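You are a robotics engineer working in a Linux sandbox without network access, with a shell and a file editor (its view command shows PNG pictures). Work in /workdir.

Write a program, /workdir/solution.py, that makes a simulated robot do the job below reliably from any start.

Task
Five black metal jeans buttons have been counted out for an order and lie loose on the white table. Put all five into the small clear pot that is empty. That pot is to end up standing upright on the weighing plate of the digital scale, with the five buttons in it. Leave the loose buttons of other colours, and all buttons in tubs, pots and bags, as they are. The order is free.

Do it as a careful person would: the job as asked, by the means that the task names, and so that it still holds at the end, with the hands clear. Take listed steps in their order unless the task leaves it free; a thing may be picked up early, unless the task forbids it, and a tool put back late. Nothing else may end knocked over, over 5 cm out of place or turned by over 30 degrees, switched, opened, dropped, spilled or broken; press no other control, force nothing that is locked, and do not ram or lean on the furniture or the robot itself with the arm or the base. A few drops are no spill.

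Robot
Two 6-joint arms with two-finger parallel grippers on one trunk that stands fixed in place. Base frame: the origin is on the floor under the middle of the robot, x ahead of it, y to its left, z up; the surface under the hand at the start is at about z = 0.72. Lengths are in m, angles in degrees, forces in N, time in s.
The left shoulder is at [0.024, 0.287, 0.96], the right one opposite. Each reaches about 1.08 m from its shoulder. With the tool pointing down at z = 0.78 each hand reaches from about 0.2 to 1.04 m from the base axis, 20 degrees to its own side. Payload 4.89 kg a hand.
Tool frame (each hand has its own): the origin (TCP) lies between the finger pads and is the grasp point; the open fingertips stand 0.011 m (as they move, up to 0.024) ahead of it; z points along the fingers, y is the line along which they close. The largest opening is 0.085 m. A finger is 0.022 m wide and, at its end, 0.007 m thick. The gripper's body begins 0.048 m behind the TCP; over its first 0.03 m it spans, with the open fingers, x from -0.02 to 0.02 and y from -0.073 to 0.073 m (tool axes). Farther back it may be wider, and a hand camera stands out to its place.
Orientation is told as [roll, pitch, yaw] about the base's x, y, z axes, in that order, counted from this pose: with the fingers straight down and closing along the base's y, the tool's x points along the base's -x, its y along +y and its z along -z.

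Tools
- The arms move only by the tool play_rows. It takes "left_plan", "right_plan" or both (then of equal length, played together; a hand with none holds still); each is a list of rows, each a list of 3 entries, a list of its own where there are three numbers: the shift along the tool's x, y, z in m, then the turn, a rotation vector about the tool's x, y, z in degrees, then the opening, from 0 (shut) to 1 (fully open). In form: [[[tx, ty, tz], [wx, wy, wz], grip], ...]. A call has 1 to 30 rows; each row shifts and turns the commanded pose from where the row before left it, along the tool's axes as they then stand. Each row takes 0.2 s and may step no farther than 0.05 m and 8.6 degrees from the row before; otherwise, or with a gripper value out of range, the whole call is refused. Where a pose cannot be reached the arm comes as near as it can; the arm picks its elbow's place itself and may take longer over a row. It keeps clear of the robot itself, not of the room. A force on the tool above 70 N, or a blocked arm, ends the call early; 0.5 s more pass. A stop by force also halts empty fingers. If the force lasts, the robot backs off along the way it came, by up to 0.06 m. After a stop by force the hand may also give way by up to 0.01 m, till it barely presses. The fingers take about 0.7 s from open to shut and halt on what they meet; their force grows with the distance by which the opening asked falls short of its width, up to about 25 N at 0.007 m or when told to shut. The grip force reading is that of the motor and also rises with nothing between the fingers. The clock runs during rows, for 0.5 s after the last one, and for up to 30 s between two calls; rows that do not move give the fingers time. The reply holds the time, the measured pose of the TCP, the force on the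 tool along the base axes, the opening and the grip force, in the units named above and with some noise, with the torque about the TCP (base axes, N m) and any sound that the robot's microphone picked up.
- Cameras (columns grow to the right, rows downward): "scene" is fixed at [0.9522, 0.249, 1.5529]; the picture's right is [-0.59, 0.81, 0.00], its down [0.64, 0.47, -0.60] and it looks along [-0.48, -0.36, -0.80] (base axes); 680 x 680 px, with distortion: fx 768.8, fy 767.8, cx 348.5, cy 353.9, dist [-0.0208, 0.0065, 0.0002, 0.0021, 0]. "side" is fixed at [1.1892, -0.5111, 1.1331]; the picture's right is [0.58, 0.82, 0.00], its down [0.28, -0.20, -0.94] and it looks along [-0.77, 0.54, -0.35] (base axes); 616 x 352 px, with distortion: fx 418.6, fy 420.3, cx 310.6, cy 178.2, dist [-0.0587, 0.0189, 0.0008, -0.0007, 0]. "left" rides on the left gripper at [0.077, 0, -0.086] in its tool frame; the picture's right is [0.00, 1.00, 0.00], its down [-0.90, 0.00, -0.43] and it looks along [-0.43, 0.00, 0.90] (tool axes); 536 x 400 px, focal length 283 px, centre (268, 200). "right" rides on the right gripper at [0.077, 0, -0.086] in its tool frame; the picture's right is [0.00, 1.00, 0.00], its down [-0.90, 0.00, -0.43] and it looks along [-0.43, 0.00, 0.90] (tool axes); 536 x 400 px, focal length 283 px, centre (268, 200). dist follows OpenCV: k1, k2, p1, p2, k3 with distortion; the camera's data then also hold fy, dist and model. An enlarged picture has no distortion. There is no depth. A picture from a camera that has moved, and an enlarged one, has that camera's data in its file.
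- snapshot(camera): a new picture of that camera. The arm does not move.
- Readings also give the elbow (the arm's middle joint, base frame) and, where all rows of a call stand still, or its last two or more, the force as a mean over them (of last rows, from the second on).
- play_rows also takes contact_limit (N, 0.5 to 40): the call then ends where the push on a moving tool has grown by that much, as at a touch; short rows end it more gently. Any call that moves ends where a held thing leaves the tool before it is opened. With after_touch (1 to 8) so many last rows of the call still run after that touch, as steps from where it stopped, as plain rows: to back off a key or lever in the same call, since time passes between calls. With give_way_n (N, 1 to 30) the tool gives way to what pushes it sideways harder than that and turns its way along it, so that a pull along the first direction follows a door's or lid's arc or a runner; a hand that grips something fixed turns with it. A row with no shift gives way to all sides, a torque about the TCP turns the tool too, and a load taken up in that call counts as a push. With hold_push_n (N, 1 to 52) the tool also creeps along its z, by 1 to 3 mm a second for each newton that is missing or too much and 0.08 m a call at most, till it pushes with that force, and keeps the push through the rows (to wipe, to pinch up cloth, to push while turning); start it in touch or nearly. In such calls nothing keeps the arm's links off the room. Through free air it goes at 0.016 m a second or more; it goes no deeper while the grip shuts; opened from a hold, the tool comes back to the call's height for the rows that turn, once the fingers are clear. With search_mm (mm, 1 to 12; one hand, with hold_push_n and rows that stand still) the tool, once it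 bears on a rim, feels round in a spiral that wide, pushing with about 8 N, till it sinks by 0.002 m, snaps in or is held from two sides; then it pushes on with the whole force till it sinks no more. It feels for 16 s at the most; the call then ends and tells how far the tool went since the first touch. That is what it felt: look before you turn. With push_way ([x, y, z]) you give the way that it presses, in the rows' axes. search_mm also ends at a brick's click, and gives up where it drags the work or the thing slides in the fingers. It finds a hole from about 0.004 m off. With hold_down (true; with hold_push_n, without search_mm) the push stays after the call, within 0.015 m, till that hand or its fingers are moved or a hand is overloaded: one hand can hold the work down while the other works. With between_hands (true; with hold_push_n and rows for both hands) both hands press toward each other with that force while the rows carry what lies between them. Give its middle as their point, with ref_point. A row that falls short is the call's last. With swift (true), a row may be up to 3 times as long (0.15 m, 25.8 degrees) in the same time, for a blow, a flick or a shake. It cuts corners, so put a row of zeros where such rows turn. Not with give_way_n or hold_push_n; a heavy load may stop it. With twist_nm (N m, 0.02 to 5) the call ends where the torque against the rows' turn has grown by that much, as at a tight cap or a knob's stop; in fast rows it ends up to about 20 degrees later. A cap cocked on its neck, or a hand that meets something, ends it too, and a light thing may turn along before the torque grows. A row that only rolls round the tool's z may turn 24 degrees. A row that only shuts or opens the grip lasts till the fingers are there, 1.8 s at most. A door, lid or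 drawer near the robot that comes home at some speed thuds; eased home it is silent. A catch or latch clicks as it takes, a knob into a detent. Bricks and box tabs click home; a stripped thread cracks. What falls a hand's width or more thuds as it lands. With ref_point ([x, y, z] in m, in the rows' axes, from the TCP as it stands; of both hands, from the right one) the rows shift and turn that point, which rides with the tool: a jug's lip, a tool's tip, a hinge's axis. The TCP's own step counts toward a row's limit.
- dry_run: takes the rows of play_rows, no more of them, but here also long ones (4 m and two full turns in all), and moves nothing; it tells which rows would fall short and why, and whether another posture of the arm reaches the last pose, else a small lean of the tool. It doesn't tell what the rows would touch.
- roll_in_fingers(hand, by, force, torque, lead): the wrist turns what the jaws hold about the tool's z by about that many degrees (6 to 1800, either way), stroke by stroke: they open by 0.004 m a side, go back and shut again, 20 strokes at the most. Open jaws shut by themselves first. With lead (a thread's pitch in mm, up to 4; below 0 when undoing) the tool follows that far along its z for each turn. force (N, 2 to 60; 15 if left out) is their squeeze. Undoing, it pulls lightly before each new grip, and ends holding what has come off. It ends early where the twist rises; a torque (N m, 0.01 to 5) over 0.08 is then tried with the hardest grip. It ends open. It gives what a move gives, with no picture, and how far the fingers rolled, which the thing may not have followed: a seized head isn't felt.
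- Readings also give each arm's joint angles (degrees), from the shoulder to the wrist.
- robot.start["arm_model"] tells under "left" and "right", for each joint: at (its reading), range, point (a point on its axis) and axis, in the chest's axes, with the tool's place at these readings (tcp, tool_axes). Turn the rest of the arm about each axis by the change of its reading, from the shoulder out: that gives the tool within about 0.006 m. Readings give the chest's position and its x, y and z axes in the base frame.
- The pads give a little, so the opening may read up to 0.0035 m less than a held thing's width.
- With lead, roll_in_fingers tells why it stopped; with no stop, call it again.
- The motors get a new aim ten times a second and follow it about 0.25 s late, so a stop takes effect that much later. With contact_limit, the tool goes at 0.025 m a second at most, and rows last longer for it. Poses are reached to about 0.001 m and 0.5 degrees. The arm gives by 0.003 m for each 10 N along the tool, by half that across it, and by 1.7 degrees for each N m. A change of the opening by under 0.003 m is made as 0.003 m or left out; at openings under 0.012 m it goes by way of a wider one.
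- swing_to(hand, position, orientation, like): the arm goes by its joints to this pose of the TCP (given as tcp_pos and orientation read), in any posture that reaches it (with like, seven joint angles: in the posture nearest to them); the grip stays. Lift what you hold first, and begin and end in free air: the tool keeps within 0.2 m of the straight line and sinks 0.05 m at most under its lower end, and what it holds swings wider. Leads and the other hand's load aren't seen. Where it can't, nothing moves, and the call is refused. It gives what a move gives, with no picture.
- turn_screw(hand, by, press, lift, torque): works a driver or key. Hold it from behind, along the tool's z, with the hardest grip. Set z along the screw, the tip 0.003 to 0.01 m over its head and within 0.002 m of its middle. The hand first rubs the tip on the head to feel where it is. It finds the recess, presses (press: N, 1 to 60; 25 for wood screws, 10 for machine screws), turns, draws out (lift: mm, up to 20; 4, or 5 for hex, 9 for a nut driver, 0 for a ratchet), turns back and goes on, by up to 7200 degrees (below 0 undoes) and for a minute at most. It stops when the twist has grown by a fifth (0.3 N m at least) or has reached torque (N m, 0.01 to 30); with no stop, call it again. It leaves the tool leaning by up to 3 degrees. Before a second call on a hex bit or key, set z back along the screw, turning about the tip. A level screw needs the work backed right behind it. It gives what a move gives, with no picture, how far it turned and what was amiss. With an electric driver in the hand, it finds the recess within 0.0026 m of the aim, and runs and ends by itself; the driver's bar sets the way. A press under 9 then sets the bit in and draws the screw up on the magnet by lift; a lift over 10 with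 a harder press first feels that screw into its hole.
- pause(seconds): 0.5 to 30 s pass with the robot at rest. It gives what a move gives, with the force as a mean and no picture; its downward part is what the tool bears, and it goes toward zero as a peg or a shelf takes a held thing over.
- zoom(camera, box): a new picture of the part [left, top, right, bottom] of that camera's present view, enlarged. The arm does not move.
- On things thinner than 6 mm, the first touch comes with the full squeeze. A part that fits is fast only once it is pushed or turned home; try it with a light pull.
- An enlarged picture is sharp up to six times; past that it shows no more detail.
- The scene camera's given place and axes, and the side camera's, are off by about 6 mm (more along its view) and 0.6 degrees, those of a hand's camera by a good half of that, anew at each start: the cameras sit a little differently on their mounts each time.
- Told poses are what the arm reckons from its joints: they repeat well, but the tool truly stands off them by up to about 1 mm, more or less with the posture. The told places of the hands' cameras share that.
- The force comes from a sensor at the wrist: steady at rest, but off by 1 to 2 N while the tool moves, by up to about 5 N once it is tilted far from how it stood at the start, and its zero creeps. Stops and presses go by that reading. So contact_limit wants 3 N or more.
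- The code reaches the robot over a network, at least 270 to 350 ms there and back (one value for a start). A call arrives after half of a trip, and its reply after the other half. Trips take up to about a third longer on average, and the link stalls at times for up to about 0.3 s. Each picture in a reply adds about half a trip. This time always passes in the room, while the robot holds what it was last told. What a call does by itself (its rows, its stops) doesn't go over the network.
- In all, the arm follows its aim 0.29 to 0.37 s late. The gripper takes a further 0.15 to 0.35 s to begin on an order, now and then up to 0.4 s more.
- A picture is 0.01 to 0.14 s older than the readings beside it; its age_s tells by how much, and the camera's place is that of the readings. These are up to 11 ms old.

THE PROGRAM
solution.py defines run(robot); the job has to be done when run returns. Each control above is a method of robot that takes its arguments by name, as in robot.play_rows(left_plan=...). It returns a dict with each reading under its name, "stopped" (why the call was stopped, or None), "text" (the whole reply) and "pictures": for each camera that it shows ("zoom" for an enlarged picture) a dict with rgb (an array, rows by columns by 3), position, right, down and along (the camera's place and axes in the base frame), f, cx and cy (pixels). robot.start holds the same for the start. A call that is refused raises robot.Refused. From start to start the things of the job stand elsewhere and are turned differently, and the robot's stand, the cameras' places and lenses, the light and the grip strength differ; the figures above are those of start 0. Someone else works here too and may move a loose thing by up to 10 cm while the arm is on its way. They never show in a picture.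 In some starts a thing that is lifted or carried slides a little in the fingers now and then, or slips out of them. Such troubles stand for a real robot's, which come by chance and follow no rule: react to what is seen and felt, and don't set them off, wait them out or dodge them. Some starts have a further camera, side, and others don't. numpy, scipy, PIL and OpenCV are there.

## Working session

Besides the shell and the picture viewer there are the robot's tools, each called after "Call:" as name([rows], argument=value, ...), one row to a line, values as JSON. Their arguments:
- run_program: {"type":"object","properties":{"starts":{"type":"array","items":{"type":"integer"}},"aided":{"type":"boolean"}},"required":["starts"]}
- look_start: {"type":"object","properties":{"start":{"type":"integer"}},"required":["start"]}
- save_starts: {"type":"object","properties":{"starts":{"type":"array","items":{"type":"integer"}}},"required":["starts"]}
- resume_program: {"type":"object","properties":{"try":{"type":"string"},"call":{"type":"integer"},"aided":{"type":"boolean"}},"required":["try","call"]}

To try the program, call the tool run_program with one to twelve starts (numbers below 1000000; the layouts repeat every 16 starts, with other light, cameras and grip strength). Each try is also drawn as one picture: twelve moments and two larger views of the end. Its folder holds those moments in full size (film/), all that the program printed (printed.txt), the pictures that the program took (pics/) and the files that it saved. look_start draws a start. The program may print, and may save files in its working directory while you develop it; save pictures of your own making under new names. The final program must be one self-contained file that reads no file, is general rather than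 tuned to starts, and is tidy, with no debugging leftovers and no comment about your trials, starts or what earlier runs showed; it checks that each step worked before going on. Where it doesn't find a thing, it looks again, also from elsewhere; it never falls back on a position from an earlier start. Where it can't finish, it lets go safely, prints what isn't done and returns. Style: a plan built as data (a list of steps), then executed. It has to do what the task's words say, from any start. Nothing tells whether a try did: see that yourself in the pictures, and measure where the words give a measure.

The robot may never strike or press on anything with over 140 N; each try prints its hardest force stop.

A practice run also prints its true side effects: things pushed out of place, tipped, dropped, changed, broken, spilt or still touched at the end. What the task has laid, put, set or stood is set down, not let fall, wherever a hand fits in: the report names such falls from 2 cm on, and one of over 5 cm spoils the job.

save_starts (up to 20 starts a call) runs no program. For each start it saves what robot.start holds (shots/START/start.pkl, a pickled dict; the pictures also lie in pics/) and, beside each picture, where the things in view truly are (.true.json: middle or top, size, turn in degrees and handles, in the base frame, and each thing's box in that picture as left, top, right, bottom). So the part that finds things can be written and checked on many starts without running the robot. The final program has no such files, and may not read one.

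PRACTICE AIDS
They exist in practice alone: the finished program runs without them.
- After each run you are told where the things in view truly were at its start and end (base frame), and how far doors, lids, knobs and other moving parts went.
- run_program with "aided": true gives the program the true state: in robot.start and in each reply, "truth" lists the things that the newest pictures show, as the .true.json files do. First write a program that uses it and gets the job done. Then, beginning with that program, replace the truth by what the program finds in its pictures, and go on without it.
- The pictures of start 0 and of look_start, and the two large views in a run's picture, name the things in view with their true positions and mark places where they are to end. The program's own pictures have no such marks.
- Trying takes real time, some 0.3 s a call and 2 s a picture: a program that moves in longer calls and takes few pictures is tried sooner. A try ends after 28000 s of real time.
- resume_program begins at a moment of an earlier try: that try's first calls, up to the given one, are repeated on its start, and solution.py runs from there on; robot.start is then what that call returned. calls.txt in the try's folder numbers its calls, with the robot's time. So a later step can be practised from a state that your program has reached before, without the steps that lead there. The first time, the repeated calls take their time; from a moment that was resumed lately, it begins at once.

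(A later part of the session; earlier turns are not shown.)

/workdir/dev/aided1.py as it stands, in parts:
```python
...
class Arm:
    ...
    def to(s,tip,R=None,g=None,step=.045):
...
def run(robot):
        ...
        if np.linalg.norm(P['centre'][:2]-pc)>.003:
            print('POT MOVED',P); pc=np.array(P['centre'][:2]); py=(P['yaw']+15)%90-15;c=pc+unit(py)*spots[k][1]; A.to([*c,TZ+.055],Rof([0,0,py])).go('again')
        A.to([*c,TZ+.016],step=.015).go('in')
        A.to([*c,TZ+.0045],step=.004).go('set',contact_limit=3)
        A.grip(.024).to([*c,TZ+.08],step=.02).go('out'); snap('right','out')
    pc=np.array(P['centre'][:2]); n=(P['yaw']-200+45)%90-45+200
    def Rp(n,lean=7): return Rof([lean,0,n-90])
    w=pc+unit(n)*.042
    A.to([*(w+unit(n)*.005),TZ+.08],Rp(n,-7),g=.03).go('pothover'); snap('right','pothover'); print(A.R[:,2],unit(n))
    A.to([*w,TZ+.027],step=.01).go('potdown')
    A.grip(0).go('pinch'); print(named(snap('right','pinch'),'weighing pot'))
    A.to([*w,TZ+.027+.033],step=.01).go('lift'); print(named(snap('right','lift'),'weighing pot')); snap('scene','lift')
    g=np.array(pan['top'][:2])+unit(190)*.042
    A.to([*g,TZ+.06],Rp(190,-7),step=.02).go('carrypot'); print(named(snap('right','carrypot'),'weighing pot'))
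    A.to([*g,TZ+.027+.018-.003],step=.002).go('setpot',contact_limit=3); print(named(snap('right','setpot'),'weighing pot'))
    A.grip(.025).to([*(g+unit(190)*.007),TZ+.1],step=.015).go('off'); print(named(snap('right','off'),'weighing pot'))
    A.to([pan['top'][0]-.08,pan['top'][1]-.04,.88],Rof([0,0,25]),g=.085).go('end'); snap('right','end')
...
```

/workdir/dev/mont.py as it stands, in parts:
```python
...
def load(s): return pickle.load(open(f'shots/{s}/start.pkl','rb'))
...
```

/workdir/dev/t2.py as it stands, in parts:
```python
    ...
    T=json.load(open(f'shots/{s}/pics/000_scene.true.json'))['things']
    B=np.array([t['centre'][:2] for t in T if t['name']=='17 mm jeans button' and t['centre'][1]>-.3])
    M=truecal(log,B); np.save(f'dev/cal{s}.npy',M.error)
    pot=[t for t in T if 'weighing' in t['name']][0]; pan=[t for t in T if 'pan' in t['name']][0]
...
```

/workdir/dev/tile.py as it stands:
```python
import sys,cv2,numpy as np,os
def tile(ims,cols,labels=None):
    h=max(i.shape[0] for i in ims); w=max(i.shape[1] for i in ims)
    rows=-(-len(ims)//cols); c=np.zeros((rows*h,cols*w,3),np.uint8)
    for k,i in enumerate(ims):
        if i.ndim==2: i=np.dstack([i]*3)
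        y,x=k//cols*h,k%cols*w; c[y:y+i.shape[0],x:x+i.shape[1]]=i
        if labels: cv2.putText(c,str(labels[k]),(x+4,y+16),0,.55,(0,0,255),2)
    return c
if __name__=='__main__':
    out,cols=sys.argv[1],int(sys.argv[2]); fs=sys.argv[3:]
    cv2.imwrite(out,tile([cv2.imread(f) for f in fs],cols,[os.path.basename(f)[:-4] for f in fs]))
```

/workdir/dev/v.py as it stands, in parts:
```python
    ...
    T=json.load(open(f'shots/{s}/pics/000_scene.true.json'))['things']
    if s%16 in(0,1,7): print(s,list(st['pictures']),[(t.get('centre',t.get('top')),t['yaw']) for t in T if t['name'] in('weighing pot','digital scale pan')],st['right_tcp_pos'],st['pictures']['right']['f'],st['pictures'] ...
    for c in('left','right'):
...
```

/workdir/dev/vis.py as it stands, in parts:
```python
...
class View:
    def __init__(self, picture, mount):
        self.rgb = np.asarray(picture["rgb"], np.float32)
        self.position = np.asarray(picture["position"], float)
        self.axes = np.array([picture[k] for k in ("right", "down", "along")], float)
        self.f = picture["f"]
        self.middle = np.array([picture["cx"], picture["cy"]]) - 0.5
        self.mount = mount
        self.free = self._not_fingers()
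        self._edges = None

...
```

View /workdir/view/a.png

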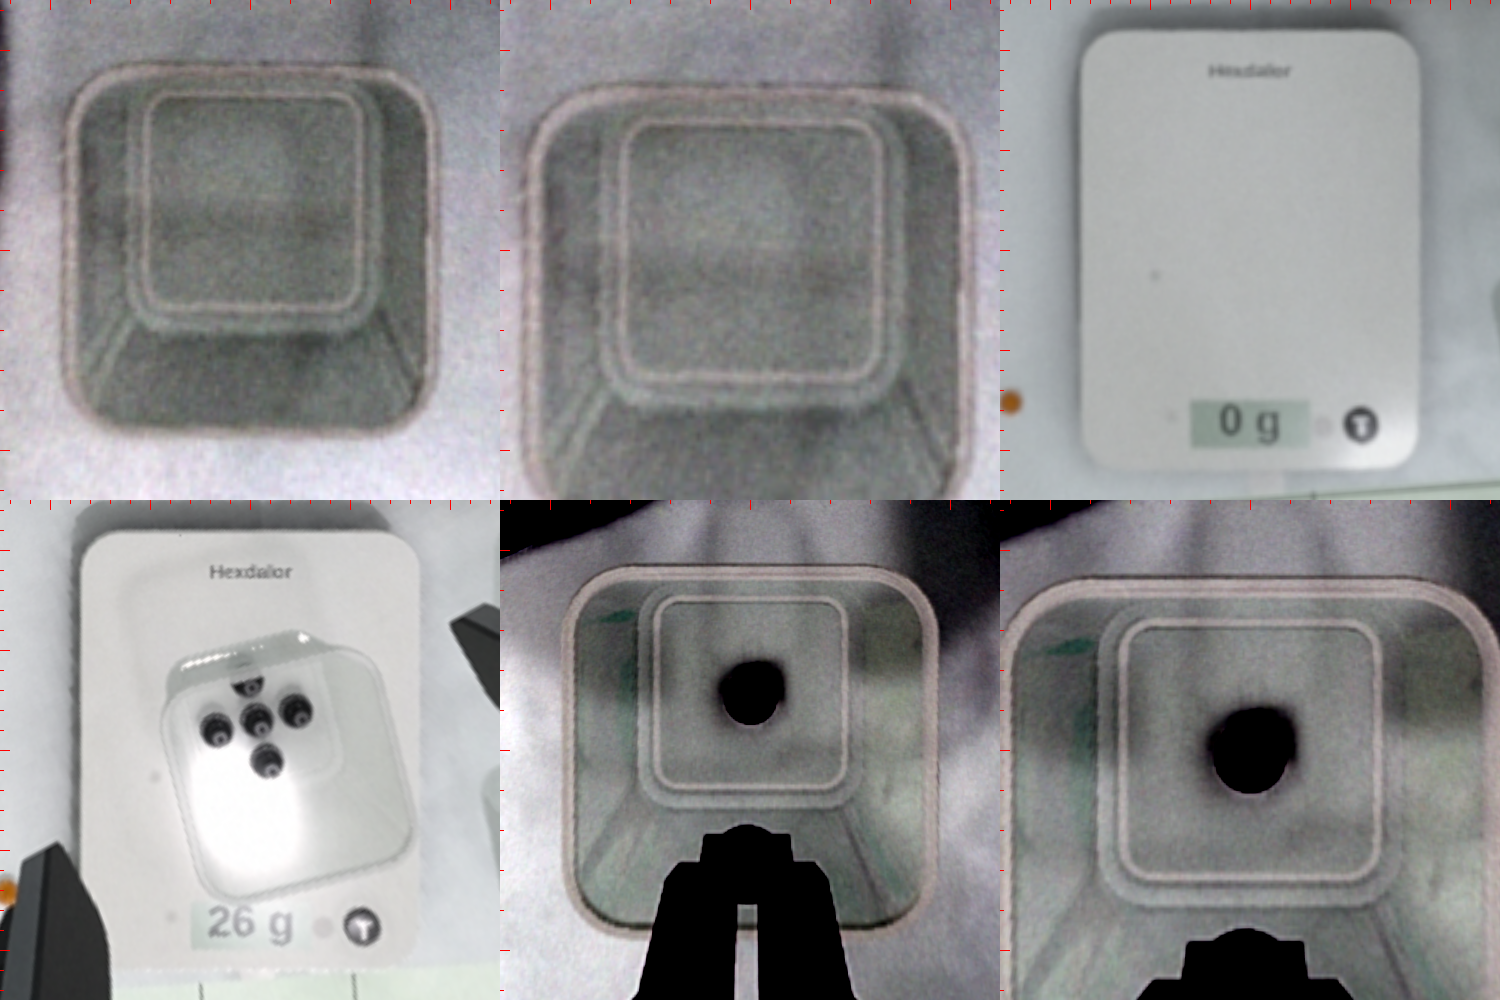

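```bash
cd /workdir; cat > dev/see.py <<'E'
from collections import namedtuple
from functools import cached_property

import cv2
import numpy as np
from scipy import fft, ndimage
from scipy.optimize import least_squares, minimize
from scipy.spatial.transform import Rotation

TABLE = 0.72
POT_HEIGHT = 0.045
SCALE_HEIGHT = 0.018

Place = namedtuple("Place", "xy yaw score")


def unit(degrees):
    return np.array([np.cos(np.radians(degrees)), np.sin(np.radians(degrees))])


def turned(xy, degrees):
    return np.asarray(xy) @ np.array([unit(degrees), unit(degrees + 90)])


def at(xy, z):
    xy = np.asarray(xy, float)
    return np.concatenate([xy, np.full(xy.shape[:-1] + (1,), z)], -1)


def disc(radius):
    size = 2 * int(round(radius)) + 1
    return cv2.getStructuringElement(cv2.MORPH_ELLIPSE, (size, size))


Outline = namedtuple("Outline", "height points normals")


def rounded_box(height, half_x, half_y, radius, centre=(0, 0), spacing=0.002):
    """Points along a level rounded rectangle, with the direction of the normal at each."""
    points, normals = [], []
    for side, (out, along) in enumerate([(half_x, half_y), (half_y, half_x)] * 2):
        straight = np.arange(radius - along, along - radius, spacing)
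        arc = np.arange(0, 90, np.degrees(spacing / radius))
        bend = np.array([out, along]) - radius + radius * unit(arc).T
        points.append(turned(np.vstack([at(straight[:, None], out)[:, ::-1], bend]), 90 * side))
        normals.append(np.concatenate([0 * straight, arc]) + 90 * side)
    return Outline(height, np.vstack(points) + centre, np.concatenate(normals))


POT_SHAPE = [rounded_box(0.044, 0.0465, 0.0465, 0.017), rounded_box(0.044, 0.044, 0.044, 0.0145),
             rounded_box(0.002, 0.032, 0.032, 0.009), rounded_box(0.002, 0.038, 0.038, 0.013, spacing=.004)]
SCALE_SHAPE = [rounded_box(SCALE_HEIGHT, 0.11, 0.085, 0.018, spacing=0.003),
               rounded_box(SCALE_HEIGHT, 0.012, 0.03, 0.001, (0.087, 0), 0.001),
               rounded_box(SCALE_HEIGHT, 0.009, 0.009, 0.009, (0.087, 0.055), 0.001)]


class Patch:
    """A level square cut into cells; axis 0 runs along x and axis 1 along y."""

    def __init__(self, centre, half, cell):
        self.cell = cell
        self.size = 2 * int(round(half / cell))
        self.corner = np.asarray(centre, float) - self.size / 2 * cell

    def place(self, index):
        return self.corner + np.asarray(index) * self.cell

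    def index(self, xy):
        return (np.asarray(xy) - self.corner) / self.cell

    @cached_property
    def xy(self):
        return self.place(np.stack(np.indices((self.size, self.size)), -1))


class View:
    def __init__(self, picture, mount_error):
        self.rgb = np.asarray(picture["rgb"], np.float32)
        self.position = np.asarray(picture["position"], float)
        self.axes = np.array([picture[k] for k in ("right", "down", "along")], float)
        self.f = picture["f"]
        self.middle = np.array([picture["cx"], picture["cy"]]) - 0.5
        self.mount_error = mount_error

    @cached_property
    def free(self):
        value = cv2.GaussianBlur(self.rgb.max(2), (0, 0), 1)
        dark = (value < 0.5 * np.percentile(value, 80)).astype(np.uint8)
        dark[: int(0.53 * len(dark))] = 0
        dark = cv2.morphologyEx(dark, cv2.MORPH_OPEN, disc(2))
        labels = cv2.connectedComponents(dark)[1]
        fingers = np.isin(labels, labels[-1]) & (dark > 0)
        return 1 - cv2.dilate(fingers.astype(np.float32), disc(4))

    @cached_property
    def edges(self):
        """Edge direction at each pixel as a doubled angle; faint and strong edges count alike."""
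        red, green, blue = np.moveaxis(self.rgb, 2, 0)
        tensor = np.zeros(self.rgb.shape, np.float32)
        for channel, blur in ((red + green + blue, S1), (2 * green - red - blue, S2)):
            smooth = cv2.GaussianBlur(channel, (0, 0), blur)
            du, dv = cv2.Scharr(smooth, -1, 1, 0), cv2.Scharr(smooth, -1, 0, 1)
            power = du * du + dv * dv
            grain = max(np.median(power[self.free > 0]), 50.0)
            tensor += np.dstack([du * du - dv * dv, 2 * du * dv, power]) / grain
        tensor /= (tensor[..., 2:] + TAU)
        tensor = cv2.GaussianBlur(tensor, (0, 0), S3)
        return tensor[..., :2] * self.free[..., None]

    def pose(self, error=None):
        error = self.mount_error if error is None else error
        return (self.position + error[:3] @ self.axes,
                Rotation.from_rotvec(error[3:]).as_matrix().T @ self.axes)

    def pixels(self, points):
        position, axes = self.pose()
        local = (np.asarray(points) - position) @ axes.T
        return self.middle + self.f * local[..., :2] / np.maximum(local[..., 2:], 1e-3)

    def on_plane(self, pixels, z, error=None):
        position, axes = self.pose(error)
        rays = at((np.asarray(pixels) - self.middle) / self.f, 1.0) @ axes
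        return position[:2] + rays[..., :2] * (z - position[2]) / rays[..., 2:]

    def flatten(self, patch, z):
        where = self.pixels(at(patch.xy, z)).astype(np.float32)
        rgb = cv2.remap(self.rgb, where, None, cv2.INTER_LINEAR, borderMode=cv2.BORDER_REPLICATE)
        return rgb, cv2.remap(self.free, where, None, cv2.INTER_NEAREST) > 0

    def flat_edges(self, patch, z):
        where = self.pixels(at(patch.xy, z)).astype(np.float32)
        doubled = cv2.remap(self.edges, where, None, cv2.INTER_LINEAR).view(np.complex64)[..., 0]
        normal = np.sqrt(doubled)[..., None].view(np.float32)
        along_x, along_y = ((d * normal).sum(2) for d in np.gradient(where, axis=(0, 1)))
        flat = (along_x + 1j * along_y) ** 2
        return flat * abs(doubled) / (abs(flat) + 1e-9), cv2.remap(self.free, where, None, cv2.INTER_LINEAR)

S1,S2,S3,TAU=.8,1.5,1.,6.

class Matcher:
    """Finds where a shape's outlines lie on the edges of some views."""

    def __init__(self, views, shape, base, patch):
        self.shape, self.patch, self.views = shape, patch, len(views)
        self.count = sum(len(line.points) for line in shape)
        self.edges, self.seen = {}, {}
        for height in {line.height for line in shape}:
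            edges, seen = map(sum, zip(*(view.flat_edges(patch, base + height) for view in views)))
            self.edges[height] = (edges / np.maximum(seen, 1)).astype(np.complex64)
            self.seen[height] = np.minimum(seen, 1)

    def _sample(self, maps, line, xy, yaw):
        index = self.patch.index(turned(line.points, yaw) + xy).T
        return ndimage.map_coordinates(maps[line.height], index, order=1)

    def score(self, xy, yaw):
        return sum((self._sample(self.edges, line, xy, yaw)
                    * np.exp(-2j * np.radians(line.normals + yaw))).real.sum()
                   for line in self.shape) / self.count

    def share_seen(self, xy, yaw):
        return sum(self._sample(self.seen, line, xy, yaw).sum() for line in self.shape) / self.count

    def refine(self, xy, yaw):
        start = np.array([*xy * 1000, yaw])
        fit = minimize(lambda p: -self.score(p[:2] / 1000, p[2]), start, method="Nelder-Mead",
                       options={"initial_simplex": start + np.vstack([np.zeros(3), 1.5 * np.eye(3)]),
                                "xatol": 0.15, "fatol": 0.005})
        xy, yaw = fit.x[:2] / 1000, fit.x[2]
        return Place(xy, yaw, -fit.fun / max(self.share_seen(xy, yaw), 0.7))

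    def search(self, yaws, count):
        size = fft.next_fast_len(self.patch.size + int(0.12 / self.patch.cell))
        spectra = {height: fft.fft2(edges, (size, size)) for height, edges in self.edges.items()}
        scores = []
        for yaw in yaws:
            stamps = {height: np.zeros((size, size), np.complex64) for height in spectra}
            for line in self.shape:
                cells = np.round(turned(line.points, yaw) / self.patch.cell).astype(int)
                np.add.at(stamps[line.height], tuple(cells.T), np.exp(2j * np.radians(line.normals + yaw)))
            product = sum(spectra[height] * fft.fft2(stamps[height]).conj() for height in spectra)
            scores.append(fft.ifft2(product).real[: self.patch.size, : self.patch.size])
        scores = np.array(scores)
        best = scores.max(0)
        peaks = np.argwhere(best == ndimage.maximum_filter(best, int(0.04 / self.patch.cell)))
        peaks = sorted(peaks, key=lambda p: -best[tuple(p)])[:count]
        places = [self.refine(self.patch.place(p), yaws[scores[:, p[0], p[1]].argmax()]) for p in peaks]
        return sorted(places, key=lambda place: -place.score)
E
cat > dev/t3.py <<'E'
import pickle,sys,time,json
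sys.path.insert(0,'dev')
import see
from see import *
if len(sys.argv)>1: see.S1,see.S2,see.S3,see.TAU=map(float,sys.argv[1:5])
np.set_printoptions(precision=3,suppress=True,linewidth=150)
P=Patch((.62,-.05),.32,.002)
R=[]
for s in range(56):
    st=pickle.load(open(f'shots/{s}/start.pkl','rb'))
    T=json.load(open(f'shots/{s}/pics/000_scene.true.json'))['things']
    pot=[t for t in T if 'weighing' in t['name']][0]; pan=np.array([t for t in T if 'pan' in t['name']][0]['top'][:2])
    others=np.array([pot['centre'][:2],pan+[-.042,.174],pan+[.075,.17]])
    for c in ('left','right'):
        v=View(st['pictures'][c],np.zeros(6)); t=time.time()
        m=Matcher([v],POT_SHAPE,TABLE,P)
        sh=m.share_seen(np.array(pot['centre'][:2]),pot['yaw'])
        if sh<.85: continue
        L=m.search(np.arange(0,90,3),6)
        tr=[p for p in L if np.linalg.norm(p.xy-others[0])<.02]; fl=[p for p in L if np.linalg.norm(p.xy-others,axis=1).min()>.02]
        R.append((s,c=='left',tr[0].score if tr else 0,fl[0].score,(tr[0].yaw-pot['yaw']+45)%90-45 if tr else 0,*(fl[0].xy-pan),time.time()-t))
R=np.array(R); print(sys.argv[1:],len(R)); print(R[np.argsort(R[:,2]-R[:,3])][:4]); print(np.percentile(np.c_[R[:,2:5],R[:,2]/R[:,3]],[0,10,50,90,100],axis=0).T)
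E
export OMP_NUM_THREADS=1 OPENBLAS_NUM_THREADS=1; python3 dev/t3.py & python3 dev/t3.py .8 1.5 1 2.5; wait;  python3 dev/t3.py .6 1.2 1 2.5 & python3 dev/t3.py 1.1 2 1 2.5; wait
```

```text
['.8', '1.5', '1', '2.5'] 64
[[50.     1.     0.329  0.422 -0.447 -0.063  0.047  0.424]
 [19.     0.     0.464  0.452 -0.165 -0.068 -0.043  0.42 ]
 [41.     1.     0.605  0.558  0.4   -0.528  0.214  0.459]
 [46.     0.     0.417  0.364 -1.586 -0.056 -0.068  0.405]]
[[ 0.329  0.434  0.585  0.658  0.703]
 [ 0.234  0.285  0.358  0.443  0.558]
 [-1.586 -0.713 -0.061  0.708  1.951]
 [ 0.779  1.217  1.625  1.936  2.427]]
[] 64
[[50.     1.     0.263  0.404  0.065 -0.063  0.047  0.422]
 [19.     0.     0.385  0.444 -0.021 -0.068 -0.043  0.512]
 [46.     0.     0.342  0.353 -1.427 -0.056 -0.068  0.457]
 [25.     0.     0.422  0.424  0.    -0.07  -0.04   0.686]]
[[ 0.263  0.369  0.514  0.595  0.638]
 [ 0.217  0.261  0.341  0.436  0.545]
 [-1.427 -0.822 -0.001  0.755  1.733]
 [ 0.65   1.046  1.522  1.85   2.262]]
['.6', '1.2', '1', '2.5'] 64
[[50.     1.     0.289  0.401 -0.367 -0.063  0.048  0.436]
 [19.     0.     0.415  0.447  0.022 -0.068 -0.044  0.572]
 [46.     0.     0.371  0.352 -1.464 -0.056 -0.068  0.418]
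 [53.     0.     0.37   0.326  0.    -0.071 -0.045  0.379]]
[[ 0.289  0.398  0.557  0.639  0.691]
 [ 0.213  0.259  0.342  0.415  0.545]
 [-1.563 -0.6   -0.008  0.583  1.747]
 [ 0.72   1.192  1.624  1.985  2.481]]
['1.1', '2', '1', '2.5'] 64
[[50.     1.     0.388  0.448  0.121 -0.063  0.046  0.394]
 [41.     1.     0.61   0.574  0.74  -0.527  0.217  0.536]
 [32.     0.     0.483  0.445 -0.347 -0.107 -0.325  0.417]
 [19.     0.     0.523  0.452 -0.225 -0.067 -0.043  0.442]]
[[ 0.388  0.479  0.608  0.68   0.702]
 [ 0.257  0.304  0.375  0.451  0.574]
 [-1.772 -0.758 -0.081  0.802  2.092]
 [ 0.866  1.275  1.587  1.842  2.353]]
```

```bash
cd /workdir; cat > dev/t4.py <<'E'
import pickle,sys,time,json
sys.path.insert(0,'dev')
import see
from see import *
from tile import tile
see.S1,see.S2,see.S3,see.TAU=1.1,2,1,2.5
ims=[]
pics=[pickle.load(open(f'shots/{s}/start.pkl','rb'))['pictures'][c] for s,c in((50,'left'),(19,'right'))]
log=pickle.load(open(f'runs/004_start1/log.pkl','rb'))
pics+=[dict(log)[n]['pictures']['right'] for n in('s1','carry')]
log=pickle.load(open(f'runs/004_start10/log.pkl','rb'))
pics+=[dict(log)['s1']['pictures']['right'],[r for a,r in log if a=='carry'][2]['pictures']['right']]
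for p in pics:
    v=View(p,np.zeros(6)); e=v.edges
    h=(np.degrees(np.arctan2(e[...,1],e[...,0]))%360/2).astype(np.uint8); m=(np.hypot(e[...,0],e[...,1])*255).astype(np.uint8)
    ims+=[p['rgb'][...,::-1],cv2.cvtColor(np.dstack([h,0*h+255,m]),cv2.COLOR_HSV2BGR)]
cv2.imwrite('view/a.png',tile(ims,4))
E
python3 dev/t4.py
```

```text
(no output)
```

View /workdir/view/a.png

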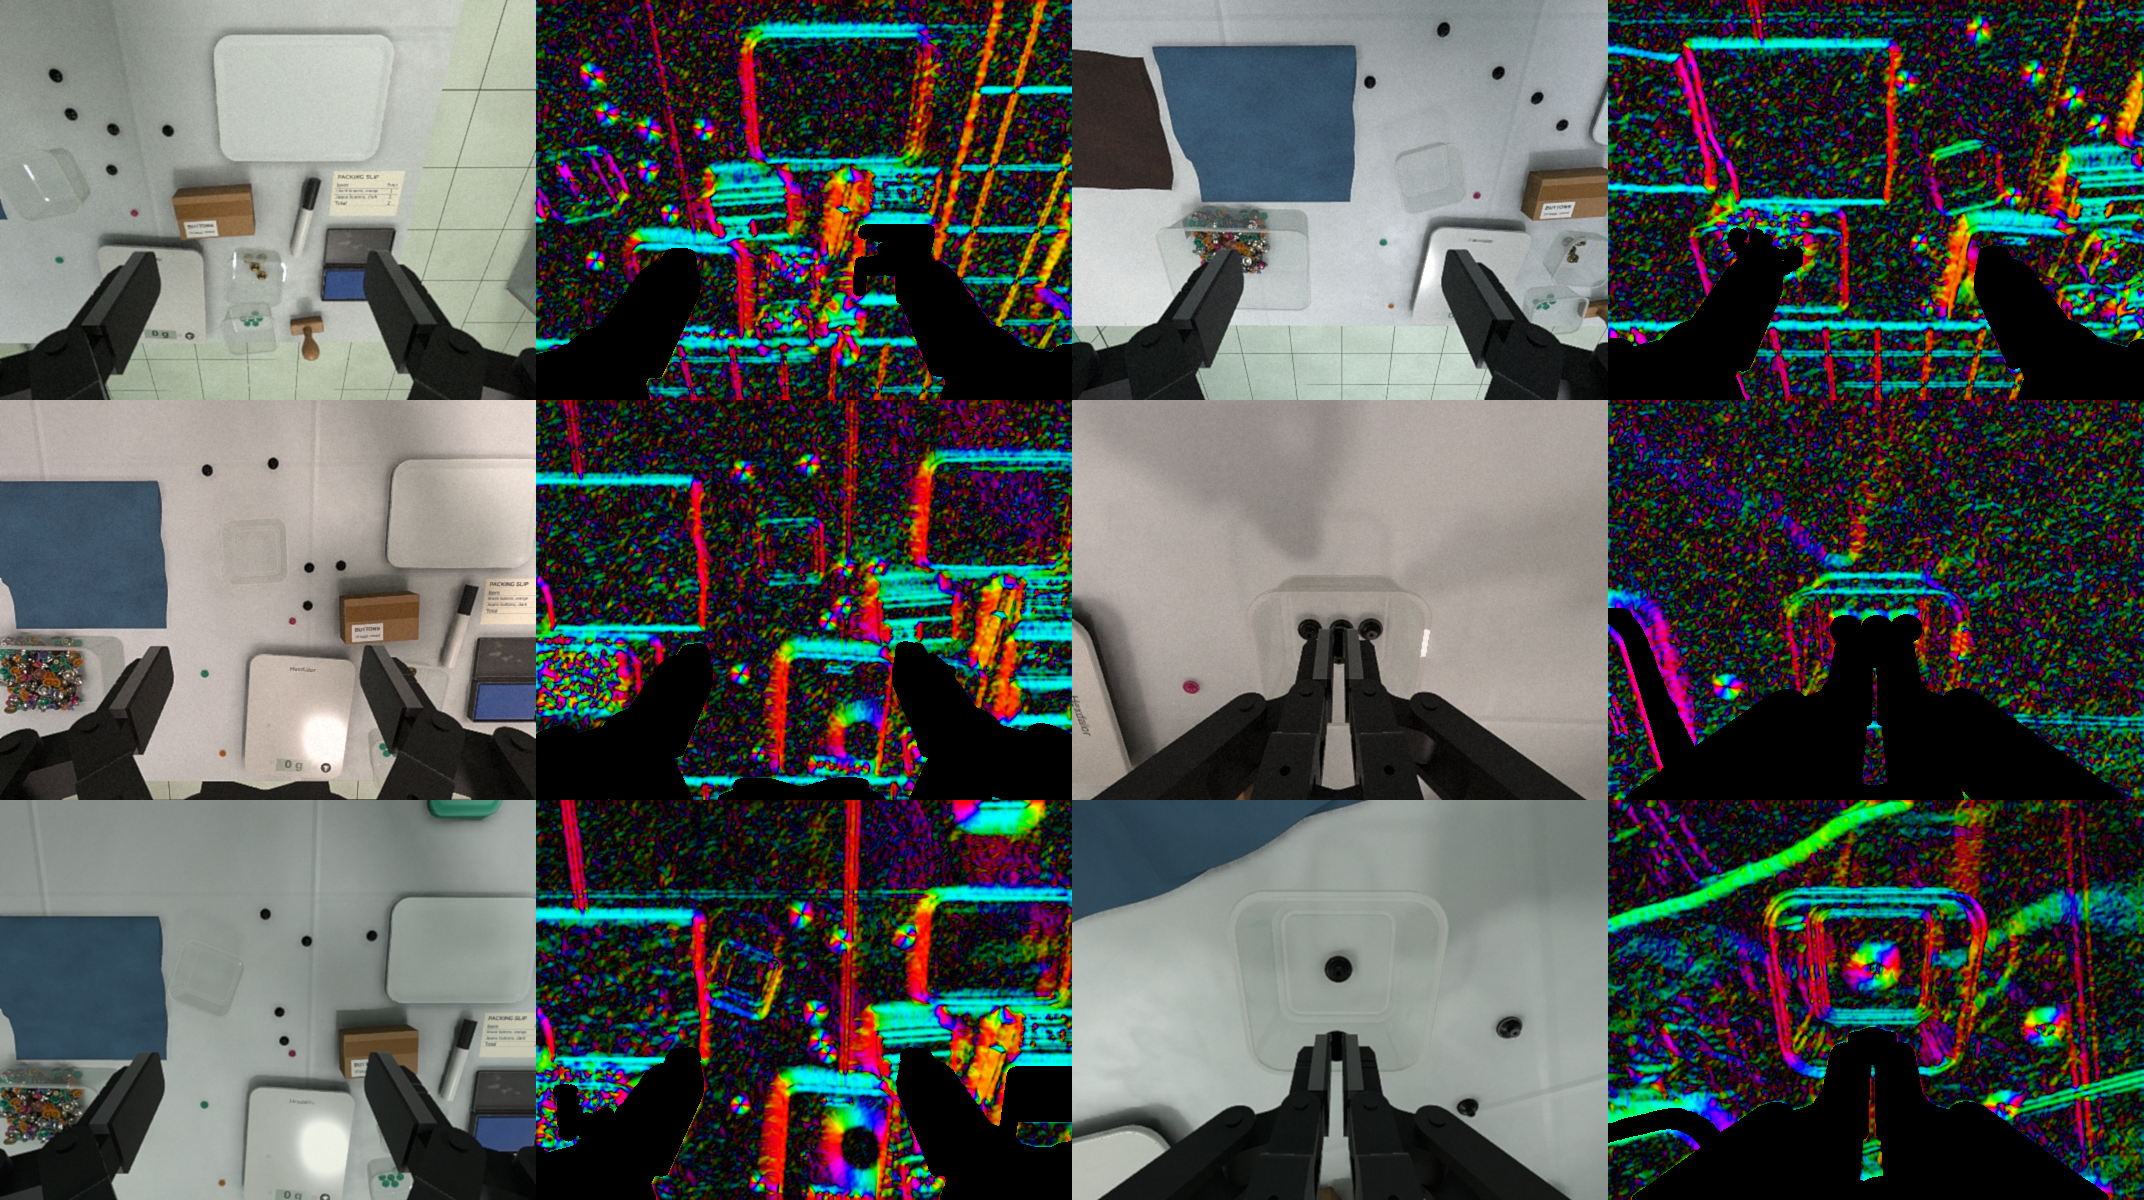

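```bash
cd /workdir; python3 - <<'E'
s=open('dev/see.py').read()
a=s.index("        tensor = np.zeros(self.rgb.shape"); b=s.index("    def pose(")
s=s[:a]+'''        per_mm = self.f * -self.axes[2, 2] / (1000 * (self.position[2] - TABLE))
        fine = max(S1, MM * per_mm)
        tensor = np.zeros(self.rgb.shape, np.float32)
        for channel, blur in ((red + green + blue, fine), (2 * green - red - blue, S2 * fine)):
            detail = cv2.GaussianBlur(channel, (0, 0), blur) - HP*cv2.GaussianBlur(channel, (0, 0), 3 * blur)
            du, dv = cv2.Scharr(detail, -1, 1, 0), cv2.Scharr(detail, -1, 0, 1)
            power = du * du + dv * dv
            grain = max(np.median(power[self.free > 0]), 50.0 / fine ** 2)
            tensor += np.dstack([du * du - dv * dv, 2 * du * dv, power]) / grain
        tensor = cv2.GaussianBlur(tensor, (0, 0), S3 * fine)
        nearby = np.maximum(tensor[..., 2], cv2.GaussianBlur(tensor[..., 2], (0, 0), WIDE * fine))
        return tensor[..., :2] * (self.free / (nearby + TAU))[..., None]

'''+s[b:]
s=s.replace("S1,S2,S3,TAU=.8,1.5,1.,6.","S1,S2,S3,TAU,HP,WIDE,MM=1.1,1.8,1.,2.,1,2,.8")
a=s.index("    def score(self"); b=s.index("    def refine(")
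s=s[:a]+'''    def _agreement(self, xy, yaw):
        return np.concatenate([(self._sample(self.edges, line, xy, yaw)
                                * np.exp(-2j * np.radians(line.normals + yaw))).real for line in self.shape])

    def share_seen(self, xy, yaw):
        return sum(self._sample(self.seen, line, xy, yaw).sum() for line in self.shape) / self.count

    def score(self, xy, yaw):
        """Agreement of the two worst sides in sight, so that a mere corner of something fails."""
        side = np.concatenate([(line.normals + 45) // 90 % 4 for line in self.shape]).astype(int)
        seen = np.bincount(side, np.concatenate([self._sample(self.seen, line, xy, yaw) for line in self.shape]))
        in_sight = seen > 0.35 * np.bincount(side)
        if in_sight.sum() < 3:
            return 0.0
        return np.sort(np.bincount(side, self._agreement(xy, yaw))[in_sight] / seen[in_sight])[:2].mean()

'''+s[b:]
s=s.replace("-self.score(p[:2] / 1000, p[2])","-self._agreement(p[:2] / 1000, p[2]).mean()").replace("-fit.fun / max(self.share_seen(xy, yaw), 0.7)","self.score(xy, yaw)")
open('dev/see.py','w').write(s)
t=open('dev/t3.py').read().replace("see.TAU=map(float,sys.argv[1:5])","see.TAU,see.HP,see.WIDE=map(float,sys.argv[1:7])").replace("[:4]","[:3]")
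open('dev/t3.py','w').write(t)
E
export OMP_NUM_THREADS=1 OPENBLAS_NUM_THREADS=1; for p in "1.1 1.8 1 2 1 2" "1.1 1.8 1 2 0 2" "1.1 1.8 1.5 1 1 2" "1.4 1.5 1 1 1 2" "1.1 1.8 1 1 1 .5" "1.1 1.8 1 1 0 .5" "1.1 2.5 1 1 1 1" "0.9 2.2 1.2 1 1 1"; do echo $p; done | xargs -P2 -L1 python3 dev/t3.py
```

```text
['1.1', '1.8', '1', '2', '1', '2'] 64
[[41.     1.     0.504  0.715 -0.377 -0.532  0.215  0.357]
 [50.     1.     0.298  0.321 -0.78  -0.063  0.047  0.396]
 [53.     0.     0.439  0.375  0.     0.13  -0.113  0.229]]
[[  0.272   0.418   0.546   0.67    0.752]
 [ -0.022   0.041   0.152   0.299   0.715]
 [ -2.087  -0.795  -0.07    0.882   1.208]
 [-19.426   1.651   3.36   10.583  30.872]]
['1.1', '1.8', '1', '2', '0', '2'] 64
[[41.     1.     0.516  0.719  0.589 -0.532  0.215  0.415]
 [50.     1.     0.373  0.375  0.081 -0.064  0.047  0.249]
 [26.     0.     0.5    0.473 -0.686 -0.167  0.097  0.463]]
[[ 0.304  0.461  0.585  0.681  0.724]
 [ 0.025  0.119  0.213  0.395  0.719]
 [-1.373 -0.726 -0.016  0.784  2.001]
 [ 0.718  1.387  3.007  5.045 25.125]]
['1.4', '1.5', '1', '1', '1', '2'] 64
[[41.     1.     0.474  0.768 -0.141 -0.533  0.216  0.31 ]
 [50.     1.     0.357  0.326 -1.419 -0.064  0.047  0.486]
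 [38.     1.     0.427  0.297 -1.57   0.044  0.157  0.328]]
[[ 0.319  0.428  0.575  0.695  0.78 ]
 [ 0.017  0.05   0.161  0.299  0.768]
 [-1.621 -1.056  0.055  0.913  1.522]
 [ 0.617  1.711  3.625  9.323 29.321]]
['1.1', '1.8', '1.5', '1', '1', '2'] 64
[[41.     1.     0.508  0.794 -0.628 -0.533  0.216  0.376]
 [50.     1.     0.329  0.329 -1.222 -0.064  0.047  0.514]
 [53.     0.     0.481  0.367 -0.168  0.13  -0.114  0.41 ]]
[[  0.294   0.456   0.586   0.713   0.802]
 [ -0.031   0.047   0.173   0.329   0.794]
 [ -1.633  -1.101   0.021   0.726   1.427]
 [-14.6     1.677   3.161  10.887  32.22 ]]
['1.1', '1.8', '1', '1', '0', '.5'] 64
[[41.     1.     0.572  0.829  0.695 -0.531  0.217  0.393]
 [26.     0.     0.59   0.546 -0.361 -0.166  0.097  0.253]
 [50.     1.     0.429  0.383 -0.239 -0.063  0.047  0.238]]
[[ 0.426  0.523  0.665  0.759  0.804]
 [ 0.044  0.168  0.257  0.434  0.829]
 [-1.473 -0.938  0.009  0.664  1.829]
 [ 0.69   1.457  2.516  3.909 12.548]]
['1.1', '1.8', '1', '1', '1', '.5'] 64
[[41.     1.     0.556  0.819 -0.509 -0.53   0.22   0.394]
 [50.     1.     0.347  0.309 -1.077 -0.063  0.047  0.421]
 [29.     1.     0.713  0.649  0.177 -0.183  0.318  0.278]]
[[ 0.327  0.485  0.621  0.74   0.813]
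 [ 0.044  0.116  0.221  0.346  0.819]
 [-1.73  -1.081 -0.088  0.726  1.936]
 [ 0.679  1.675  2.943  4.937 15.199]]
['1.1', '2.5', '1', '1', '1', '1'] 64
[[41.     1.     0.551  0.787 -0.68  -0.532  0.216  0.29 ]
 [50.     1.     0.379  0.249 -0.834  0.043  0.156  0.284]
 [19.     0.     0.42   0.237 -0.734 -0.059 -0.035  0.229]]
[[ 0.349  0.495  0.62   0.737  0.784]
 [ 0.007  0.067  0.205  0.313  0.787]
 [-2.05  -0.941 -0.105  0.761  1.486]
 [ 0.7    1.835  3.166  7.736 77.396]]
['0.9', '2.2', '1.2', '1', '1', '1'] 64
[[41.     1.     0.581  0.782 -0.309 -0.531  0.218  0.26 ]
 [50.     1.     0.329  0.314 -0.457 -0.063  0.047  0.362]
 [53.     0.     0.471  0.377  0.     0.131 -0.113  0.399]]
[[ 0.327  0.459  0.625  0.744  0.798]
 [ 0.013  0.072  0.2    0.341  0.782]
 [-1.73  -0.775 -0.035  0.689  1.262]
 [ 0.744  1.588  3.224  7.178 43.891]]
```

```bash
cd /workdir; cat > solution.py <<'E'
"""Put the five black jeans buttons into the empty clear pot and stand the pot on the scale.

One hand does the job, guided by its own camera. It takes each button by the stem, sets it down
on the pot's floor, and then carries the pot by pinching one wall. Lengths are in m, angles in
degrees; a "height" is counted from the table top.
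"""
from collections import Counter, namedtuple
from functools import cached_property, partial
from itertools import combinations, cycle

import cv2
import numpy as np
from scipy import fft, ndimage
from scipy.optimize import least_squares, minimize
from scipy.spatial.transform import Rotation

# The things
TABLE_Z = 0.72
WORK_MIDDLE = np.array([0.60, -0.02])
BUTTONS = 5
BUTTON_RADIUS = 0.0085
BUTTON_EDGE = 0.0025        # height of a lying button's outline
STEM_GRIP = 0.0042          # fingertips this high pass over the disc and meet the stem
POT_HEIGHT = 0.045
POT_FLOOR = 0.003
POT_TAPER = 8.0
SCALE_HEIGHT = 0.018
SCALE_HALF = np.array([0.110, 0.085])
PLATE_MIDDLE = np.array([-0.018, 0.0])      # in the scale's frame, whose x points to the display
TARE_KEY = np.array([0.087, 0.055])

# The robot
FINGERTIP = 0.0245          # from the TCP to the tips of nearly shut fingers
FULLY_OPEN = 0.085
CAMERA_BACK = 0.077         # the hand camera's place, from the fingertips
CAMERA_UP = 0.110
REACH = 0.915               # from the arm's first axis, with the fingers straight down
WRIST_RANGE = 135           # yaw to either side of the direction in which the arm points
FINGERS_DOWN = Rotation.from_matrix(np.diag([-1.0, 1.0, -1.0]))

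# The way of working
BUTTON_OPENING = 0.024
RIM_CLEARANCE = 0.004       # under a carried button
POT_LIFT = 0.044
TOUCH_FORCE = 4.0
PLATE_TOLERANCE = 0.015
HINT_SCORE = 0.15           # an outline match that is worth a closer look
SURE_SCORE = 0.28           # one that is believed


class Setback(Exception):
    """A step did not work out; the plan decides what to do next."""


# ---------------------------------------------------------------- geometry

def unit(degrees):
    return np.array([np.cos(np.radians(degrees)), np.sin(np.radians(degrees))])


def bearing(vector):
    return np.degrees(np.arctan2(vector[1], vector[0]))


def nearest_angle(angle, to, period=360):
    return (angle - to + period / 2) % period - period / 2 + to


def turned(xy, degrees):
    return np.asarray(xy) @ np.array([unit(degrees), unit(degrees + 90)])


def at(xy, height):
    xy = np.asarray(xy, float)
    return np.concatenate([xy, np.full(xy.shape[:-1] + (1,), height)], -1)


def distance(a, b):
    return np.linalg.norm(np.subtract(a, b), axis=-1)


class Pose(namedtuple("Pose", "x y height yaw tilt_x tilt_y", defaults=(0.0, 0.0))):
    """Where a thing's foot is, or the point between the fingertips, and how it is turned."""

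    @property
    def xy(self):
        return np.array(self[:2])

    @property
    def rotation(self):
        tilt, yaw = Rotation.from_rotvec([[*self[4:], 0], [0, 0, self.yaw]], degrees=True)
        return tilt * yaw

    def to_table(self, points):
        return self.rotation.apply(points) + self[:3]

    def to_own(self, xy):
        return turned(xy - self.xy, -self.yaw)


class Patch:
    """A level square cut into cells; axis 0 runs along x and axis 1 along y."""

    def __init__(self, middle, half, cell=0.001):
        self.cell = cell
        self.size = 2 * round(half / cell)
        self.corner = np.asarray(middle) - self.size / 2 * cell
        self.xy = self.place(np.stack(np.indices((self.size, self.size)), -1))

    def place(self, index):
        return self.corner + np.asarray(index) * self.cell


class Shape:
    """The level outlines of a thing, as points in its own frame with the normal at each."""

    def __init__(self, symmetry, *outlines):
        table = np.vstack(outlines)
        self.symmetry = symmetry
        self.points, self.normals = table[:, :3], table[:, 3]
        self.neighbours = self.points + 0.001 * at(unit(self.normals + 90).T, 0)
        self.sides = ((self.normals + 45) // 90 % 4).astype(int)


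def rounded_box(height, half, radius, spacing, middle=(0, 0)):
    """Rows of x, y, height and the normal's direction along a rounded rectangle."""
    half = np.broadcast_to(half, 2)
    rows = []
    for side, (out, along) in enumerate([half, half[::-1]] * 2):
        straight = [([out, y], 0) for y in np.arange(radius - along, along - radius, spacing)]
        bend = [([out, along] + radius * (unit(angle) - 1), angle)
                for angle in np.arange(0, 90, np.degrees(spacing / radius))]
        rows += [[*(turned(xy, 90 * side) + middle), height, normal + 90 * side]
                 for xy, normal in straight + bend]
    return np.array(rows)


POT_RIM = rounded_box(0.044, 0.0465, 0.017, 0.002)
POT = Shape(90, POT_RIM,
            rounded_box(0.044, 0.044, 0.0145, 0.002),                       # inside of the rim
            rounded_box(0.002, 0.038, 0.013, 0.004),                        # bottom
            rounded_box(0.002, 0.032, 0.009, 0.002))                        # foot ring
SCALE = Shape(360, rounded_box(SCALE_HEIGHT, SCALE_HALF, 0.018, 0.003),
              rounded_box(SCALE_HEIGHT, (0.012, 0.03), 0.001, 0.0015, (0.087, 0)),      # display
              rounded_box(SCALE_HEIGHT, 0.009, 0.009, 0.001, TARE_KEY))


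# ---------------------------------------------------------------- seeing

def blurred(image, sigma):
    return cv2.GaussianBlur(image, (0, 0), sigma)


def disc(radius):
    return cv2.getStructuringElement(cv2.MORPH_ELLIPSE, (2 * radius + 1,) * 2)


class View:
    """A picture of a hand camera. `mount` is how far that camera sits off its given place."""

    def __init__(self, picture, mount):
        self.rgb = np.asarray(picture["rgb"], np.float32)
        self.focal = picture["f"]
        self.middle = np.array([picture["cx"], picture["cy"]]) - 0.5
        self.given_position = np.subtract(picture["position"], [0, 0, TABLE_Z])
        self.given_axes = np.array([picture[axis] for axis in ("right", "down", "along")])
        self.remount(mount)

    def remount(self, mount):
        self.position = self.given_position + mount[:3] @ self.given_axes
        self.axes = Rotation.from_rotvec(mount[3:], degrees=True).as_matrix().T @ self.given_axes

    def pixels(self, points):
        local = (points - self.position) @ self.axes.T
        return self.middle + self.focal * local[..., :2] / np.maximum(local[..., 2:], 1e-3)

    def on_level(self, pixels, height):
        rays = at((pixels - self.middle) / self.focal, 1) @ self.axes
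        return self.position[:2] + rays[..., :2] * (height - self.position[2]) / rays[..., 2:]

    @cached_property
    def unhidden(self):
        """1 where the room shows, 0 on the black fingers that come in from the lower edge."""
        value = blurred(self.rgb.max(2), 1)
        dark = np.uint8(value < 0.5 * np.percentile(value, 80))
        dark[: int(0.53 * len(dark))] = 0
        dark = cv2.morphologyEx(dark, cv2.MORPH_OPEN, disc(2))
        labels = cv2.connectedComponents(dark)[1]
        return 1 - cv2.dilate(np.float32(np.isin(labels, labels[-1]) & dark), disc(4))

    @cached_property
    def edges(self):
        """Each pixel's edge normal as a complex doubled angle; any edge above the grain counts."""
        red, green, blue = np.moveaxis(self.rgb, 2, 0)
        fine = max(1.1, 0.0007 * self.focal / self.position[2])
        tensor = np.zeros_like(self.rgb)
        for channel, sigma in ((red + green + blue, fine), (2 * green - red - blue, 2.5 * fine)):
            detail = blurred(channel, sigma) - blurred(channel, 3 * sigma)
            du, dv = cv2.Scharr(detail, -1, 1, 0), cv2.Scharr(detail, -1, 0, 1)
            power = du * du + dv * dv
            grain = max(np.median(power[self.unhidden > 0]), 50 / fine ** 2)
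            tensor += np.dstack([du * du - dv * dv, 2 * du * dv, power]) / grain
        real, imaginary, power = np.moveaxis(blurred(tensor, fine), 2, 0)
        return (real + 1j * imaginary) * self.unhidden / (np.maximum(power, blurred(power, fine)) + 1)

    def flat_colours(self, patch, height):
        """The picture laid onto a level, with the table's white as 1, and which cells it shows."""
        where = np.float32(self.pixels(at(patch.xy, height)))
        rgb = cv2.remap(self.rgb, where, None, cv2.INTER_LINEAR, borderMode=cv2.BORDER_REPLICATE)
        white = np.percentile(self.rgb[self.unhidden > 0][::7], 75, axis=0)
        return np.float32(rgb / white), cv2.remap(self.unhidden, where, None, cv2.INTER_NEAREST) > 0

    def flat_edges(self, patch, height):
        """The edges laid onto a level, and which cells the picture shows."""
        where = np.float32(self.pixels(at(patch.xy, height)))
        doubled = sample(self.edges, where)
        normal = np.sqrt(doubled)
        along_x, along_y = (step[..., 0] * normal.real + step[..., 1] * normal.imag
                            for step in np.gradient(where, axis=(0, 1)))
        flat = (along_x + 1j * along_y) ** 2
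        return flat * abs(doubled) / (abs(flat) + 1e-9), sample(self.unhidden, where)


def sample(image, pixels):
    return ndimage.map_coordinates(image, [pixels[..., 1], pixels[..., 0]], order=1)


def outline_support(views, shape, pose):
    """For each point of the shape: how well the edges agree with it, and whether it is in sight."""
    points, neighbours = pose.to_table(shape.points), pose.to_table(shape.neighbours)
    agreement = seen = 0
    for view in views:
        pixels = view.pixels(points)
        tangent = (view.pixels(neighbours) - pixels) @ [1, 1j]
        agreement -= (sample(view.edges, pixels) * np.exp(-2j * np.angle(tangent))).real
        seen += sample(view.unhidden, pixels)
    return agreement / np.maximum(seen, 1), np.minimum(seen, 1)


def outline_score(views, shape, pose):
    """The agreement of the two worst sides in sight, so that a mere corner of something fails."""
    agreement, seen = (np.bincount(shape.sides, part) for part in outline_support(views, shape, pose))
    in_sight = seen > 0.3 * np.bincount(shape.sides)
    return np.sort(agreement[in_sight] / seen[in_sight])[:2].mean() if in_sight.sum() > 2 else 0.0


def fit_outline(views, shape, guess, level=True):
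    """The best pose near a guess, after its score; unless `level`, height and tilt are free too."""
    steps = np.diag([0.002, 0.002, 0.005, 1.5, 5, 5])[[0, 1, 3] if level else slice(None)]

    def misfit(change):
        return -outline_support(views, shape, Pose(*(change @ steps + guess)))[0].mean()

    simplex = np.eye(len(steps) + 1, len(steps), -1)
    fit = minimize(misfit, simplex[0], method="Nelder-Mead",
                   options={"initial_simplex": simplex, "xatol": 0.08, "fatol": 0.005})
    pose = Pose(*(fit.x @ steps + guess))
    return outline_score(views, shape, pose), pose


def search_outline(views, shape, patch, height, count):
    """The `count` best places in a patch for a shape that stands at a height, best first."""
    size = fft.next_fast_len(patch.size + int(abs(shape.points).max() / patch.cell))
    spectra = {}
    for level in set(shape.points[:, 2]):
        edges, seen = map(sum, zip(*(view.flat_edges(patch, height + level) for view in views)))
        spectra[level] = fft.fft2(edges / np.maximum(seen, 1), (size, size))

    def response(yaw):
        total = 0
        for level, spectrum in spectra.items():
            chosen = shape.points[:, 2] == level
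            cells = np.round(turned(shape.points[chosen, :2], yaw) / patch.cell).astype(int)
            stamp = np.zeros((size, size), np.complex64)
            np.add.at(stamp, tuple(cells.T), np.exp(2j * np.radians(shape.normals[chosen] + yaw)))
            total += spectrum * fft.fft2(stamp).conj()
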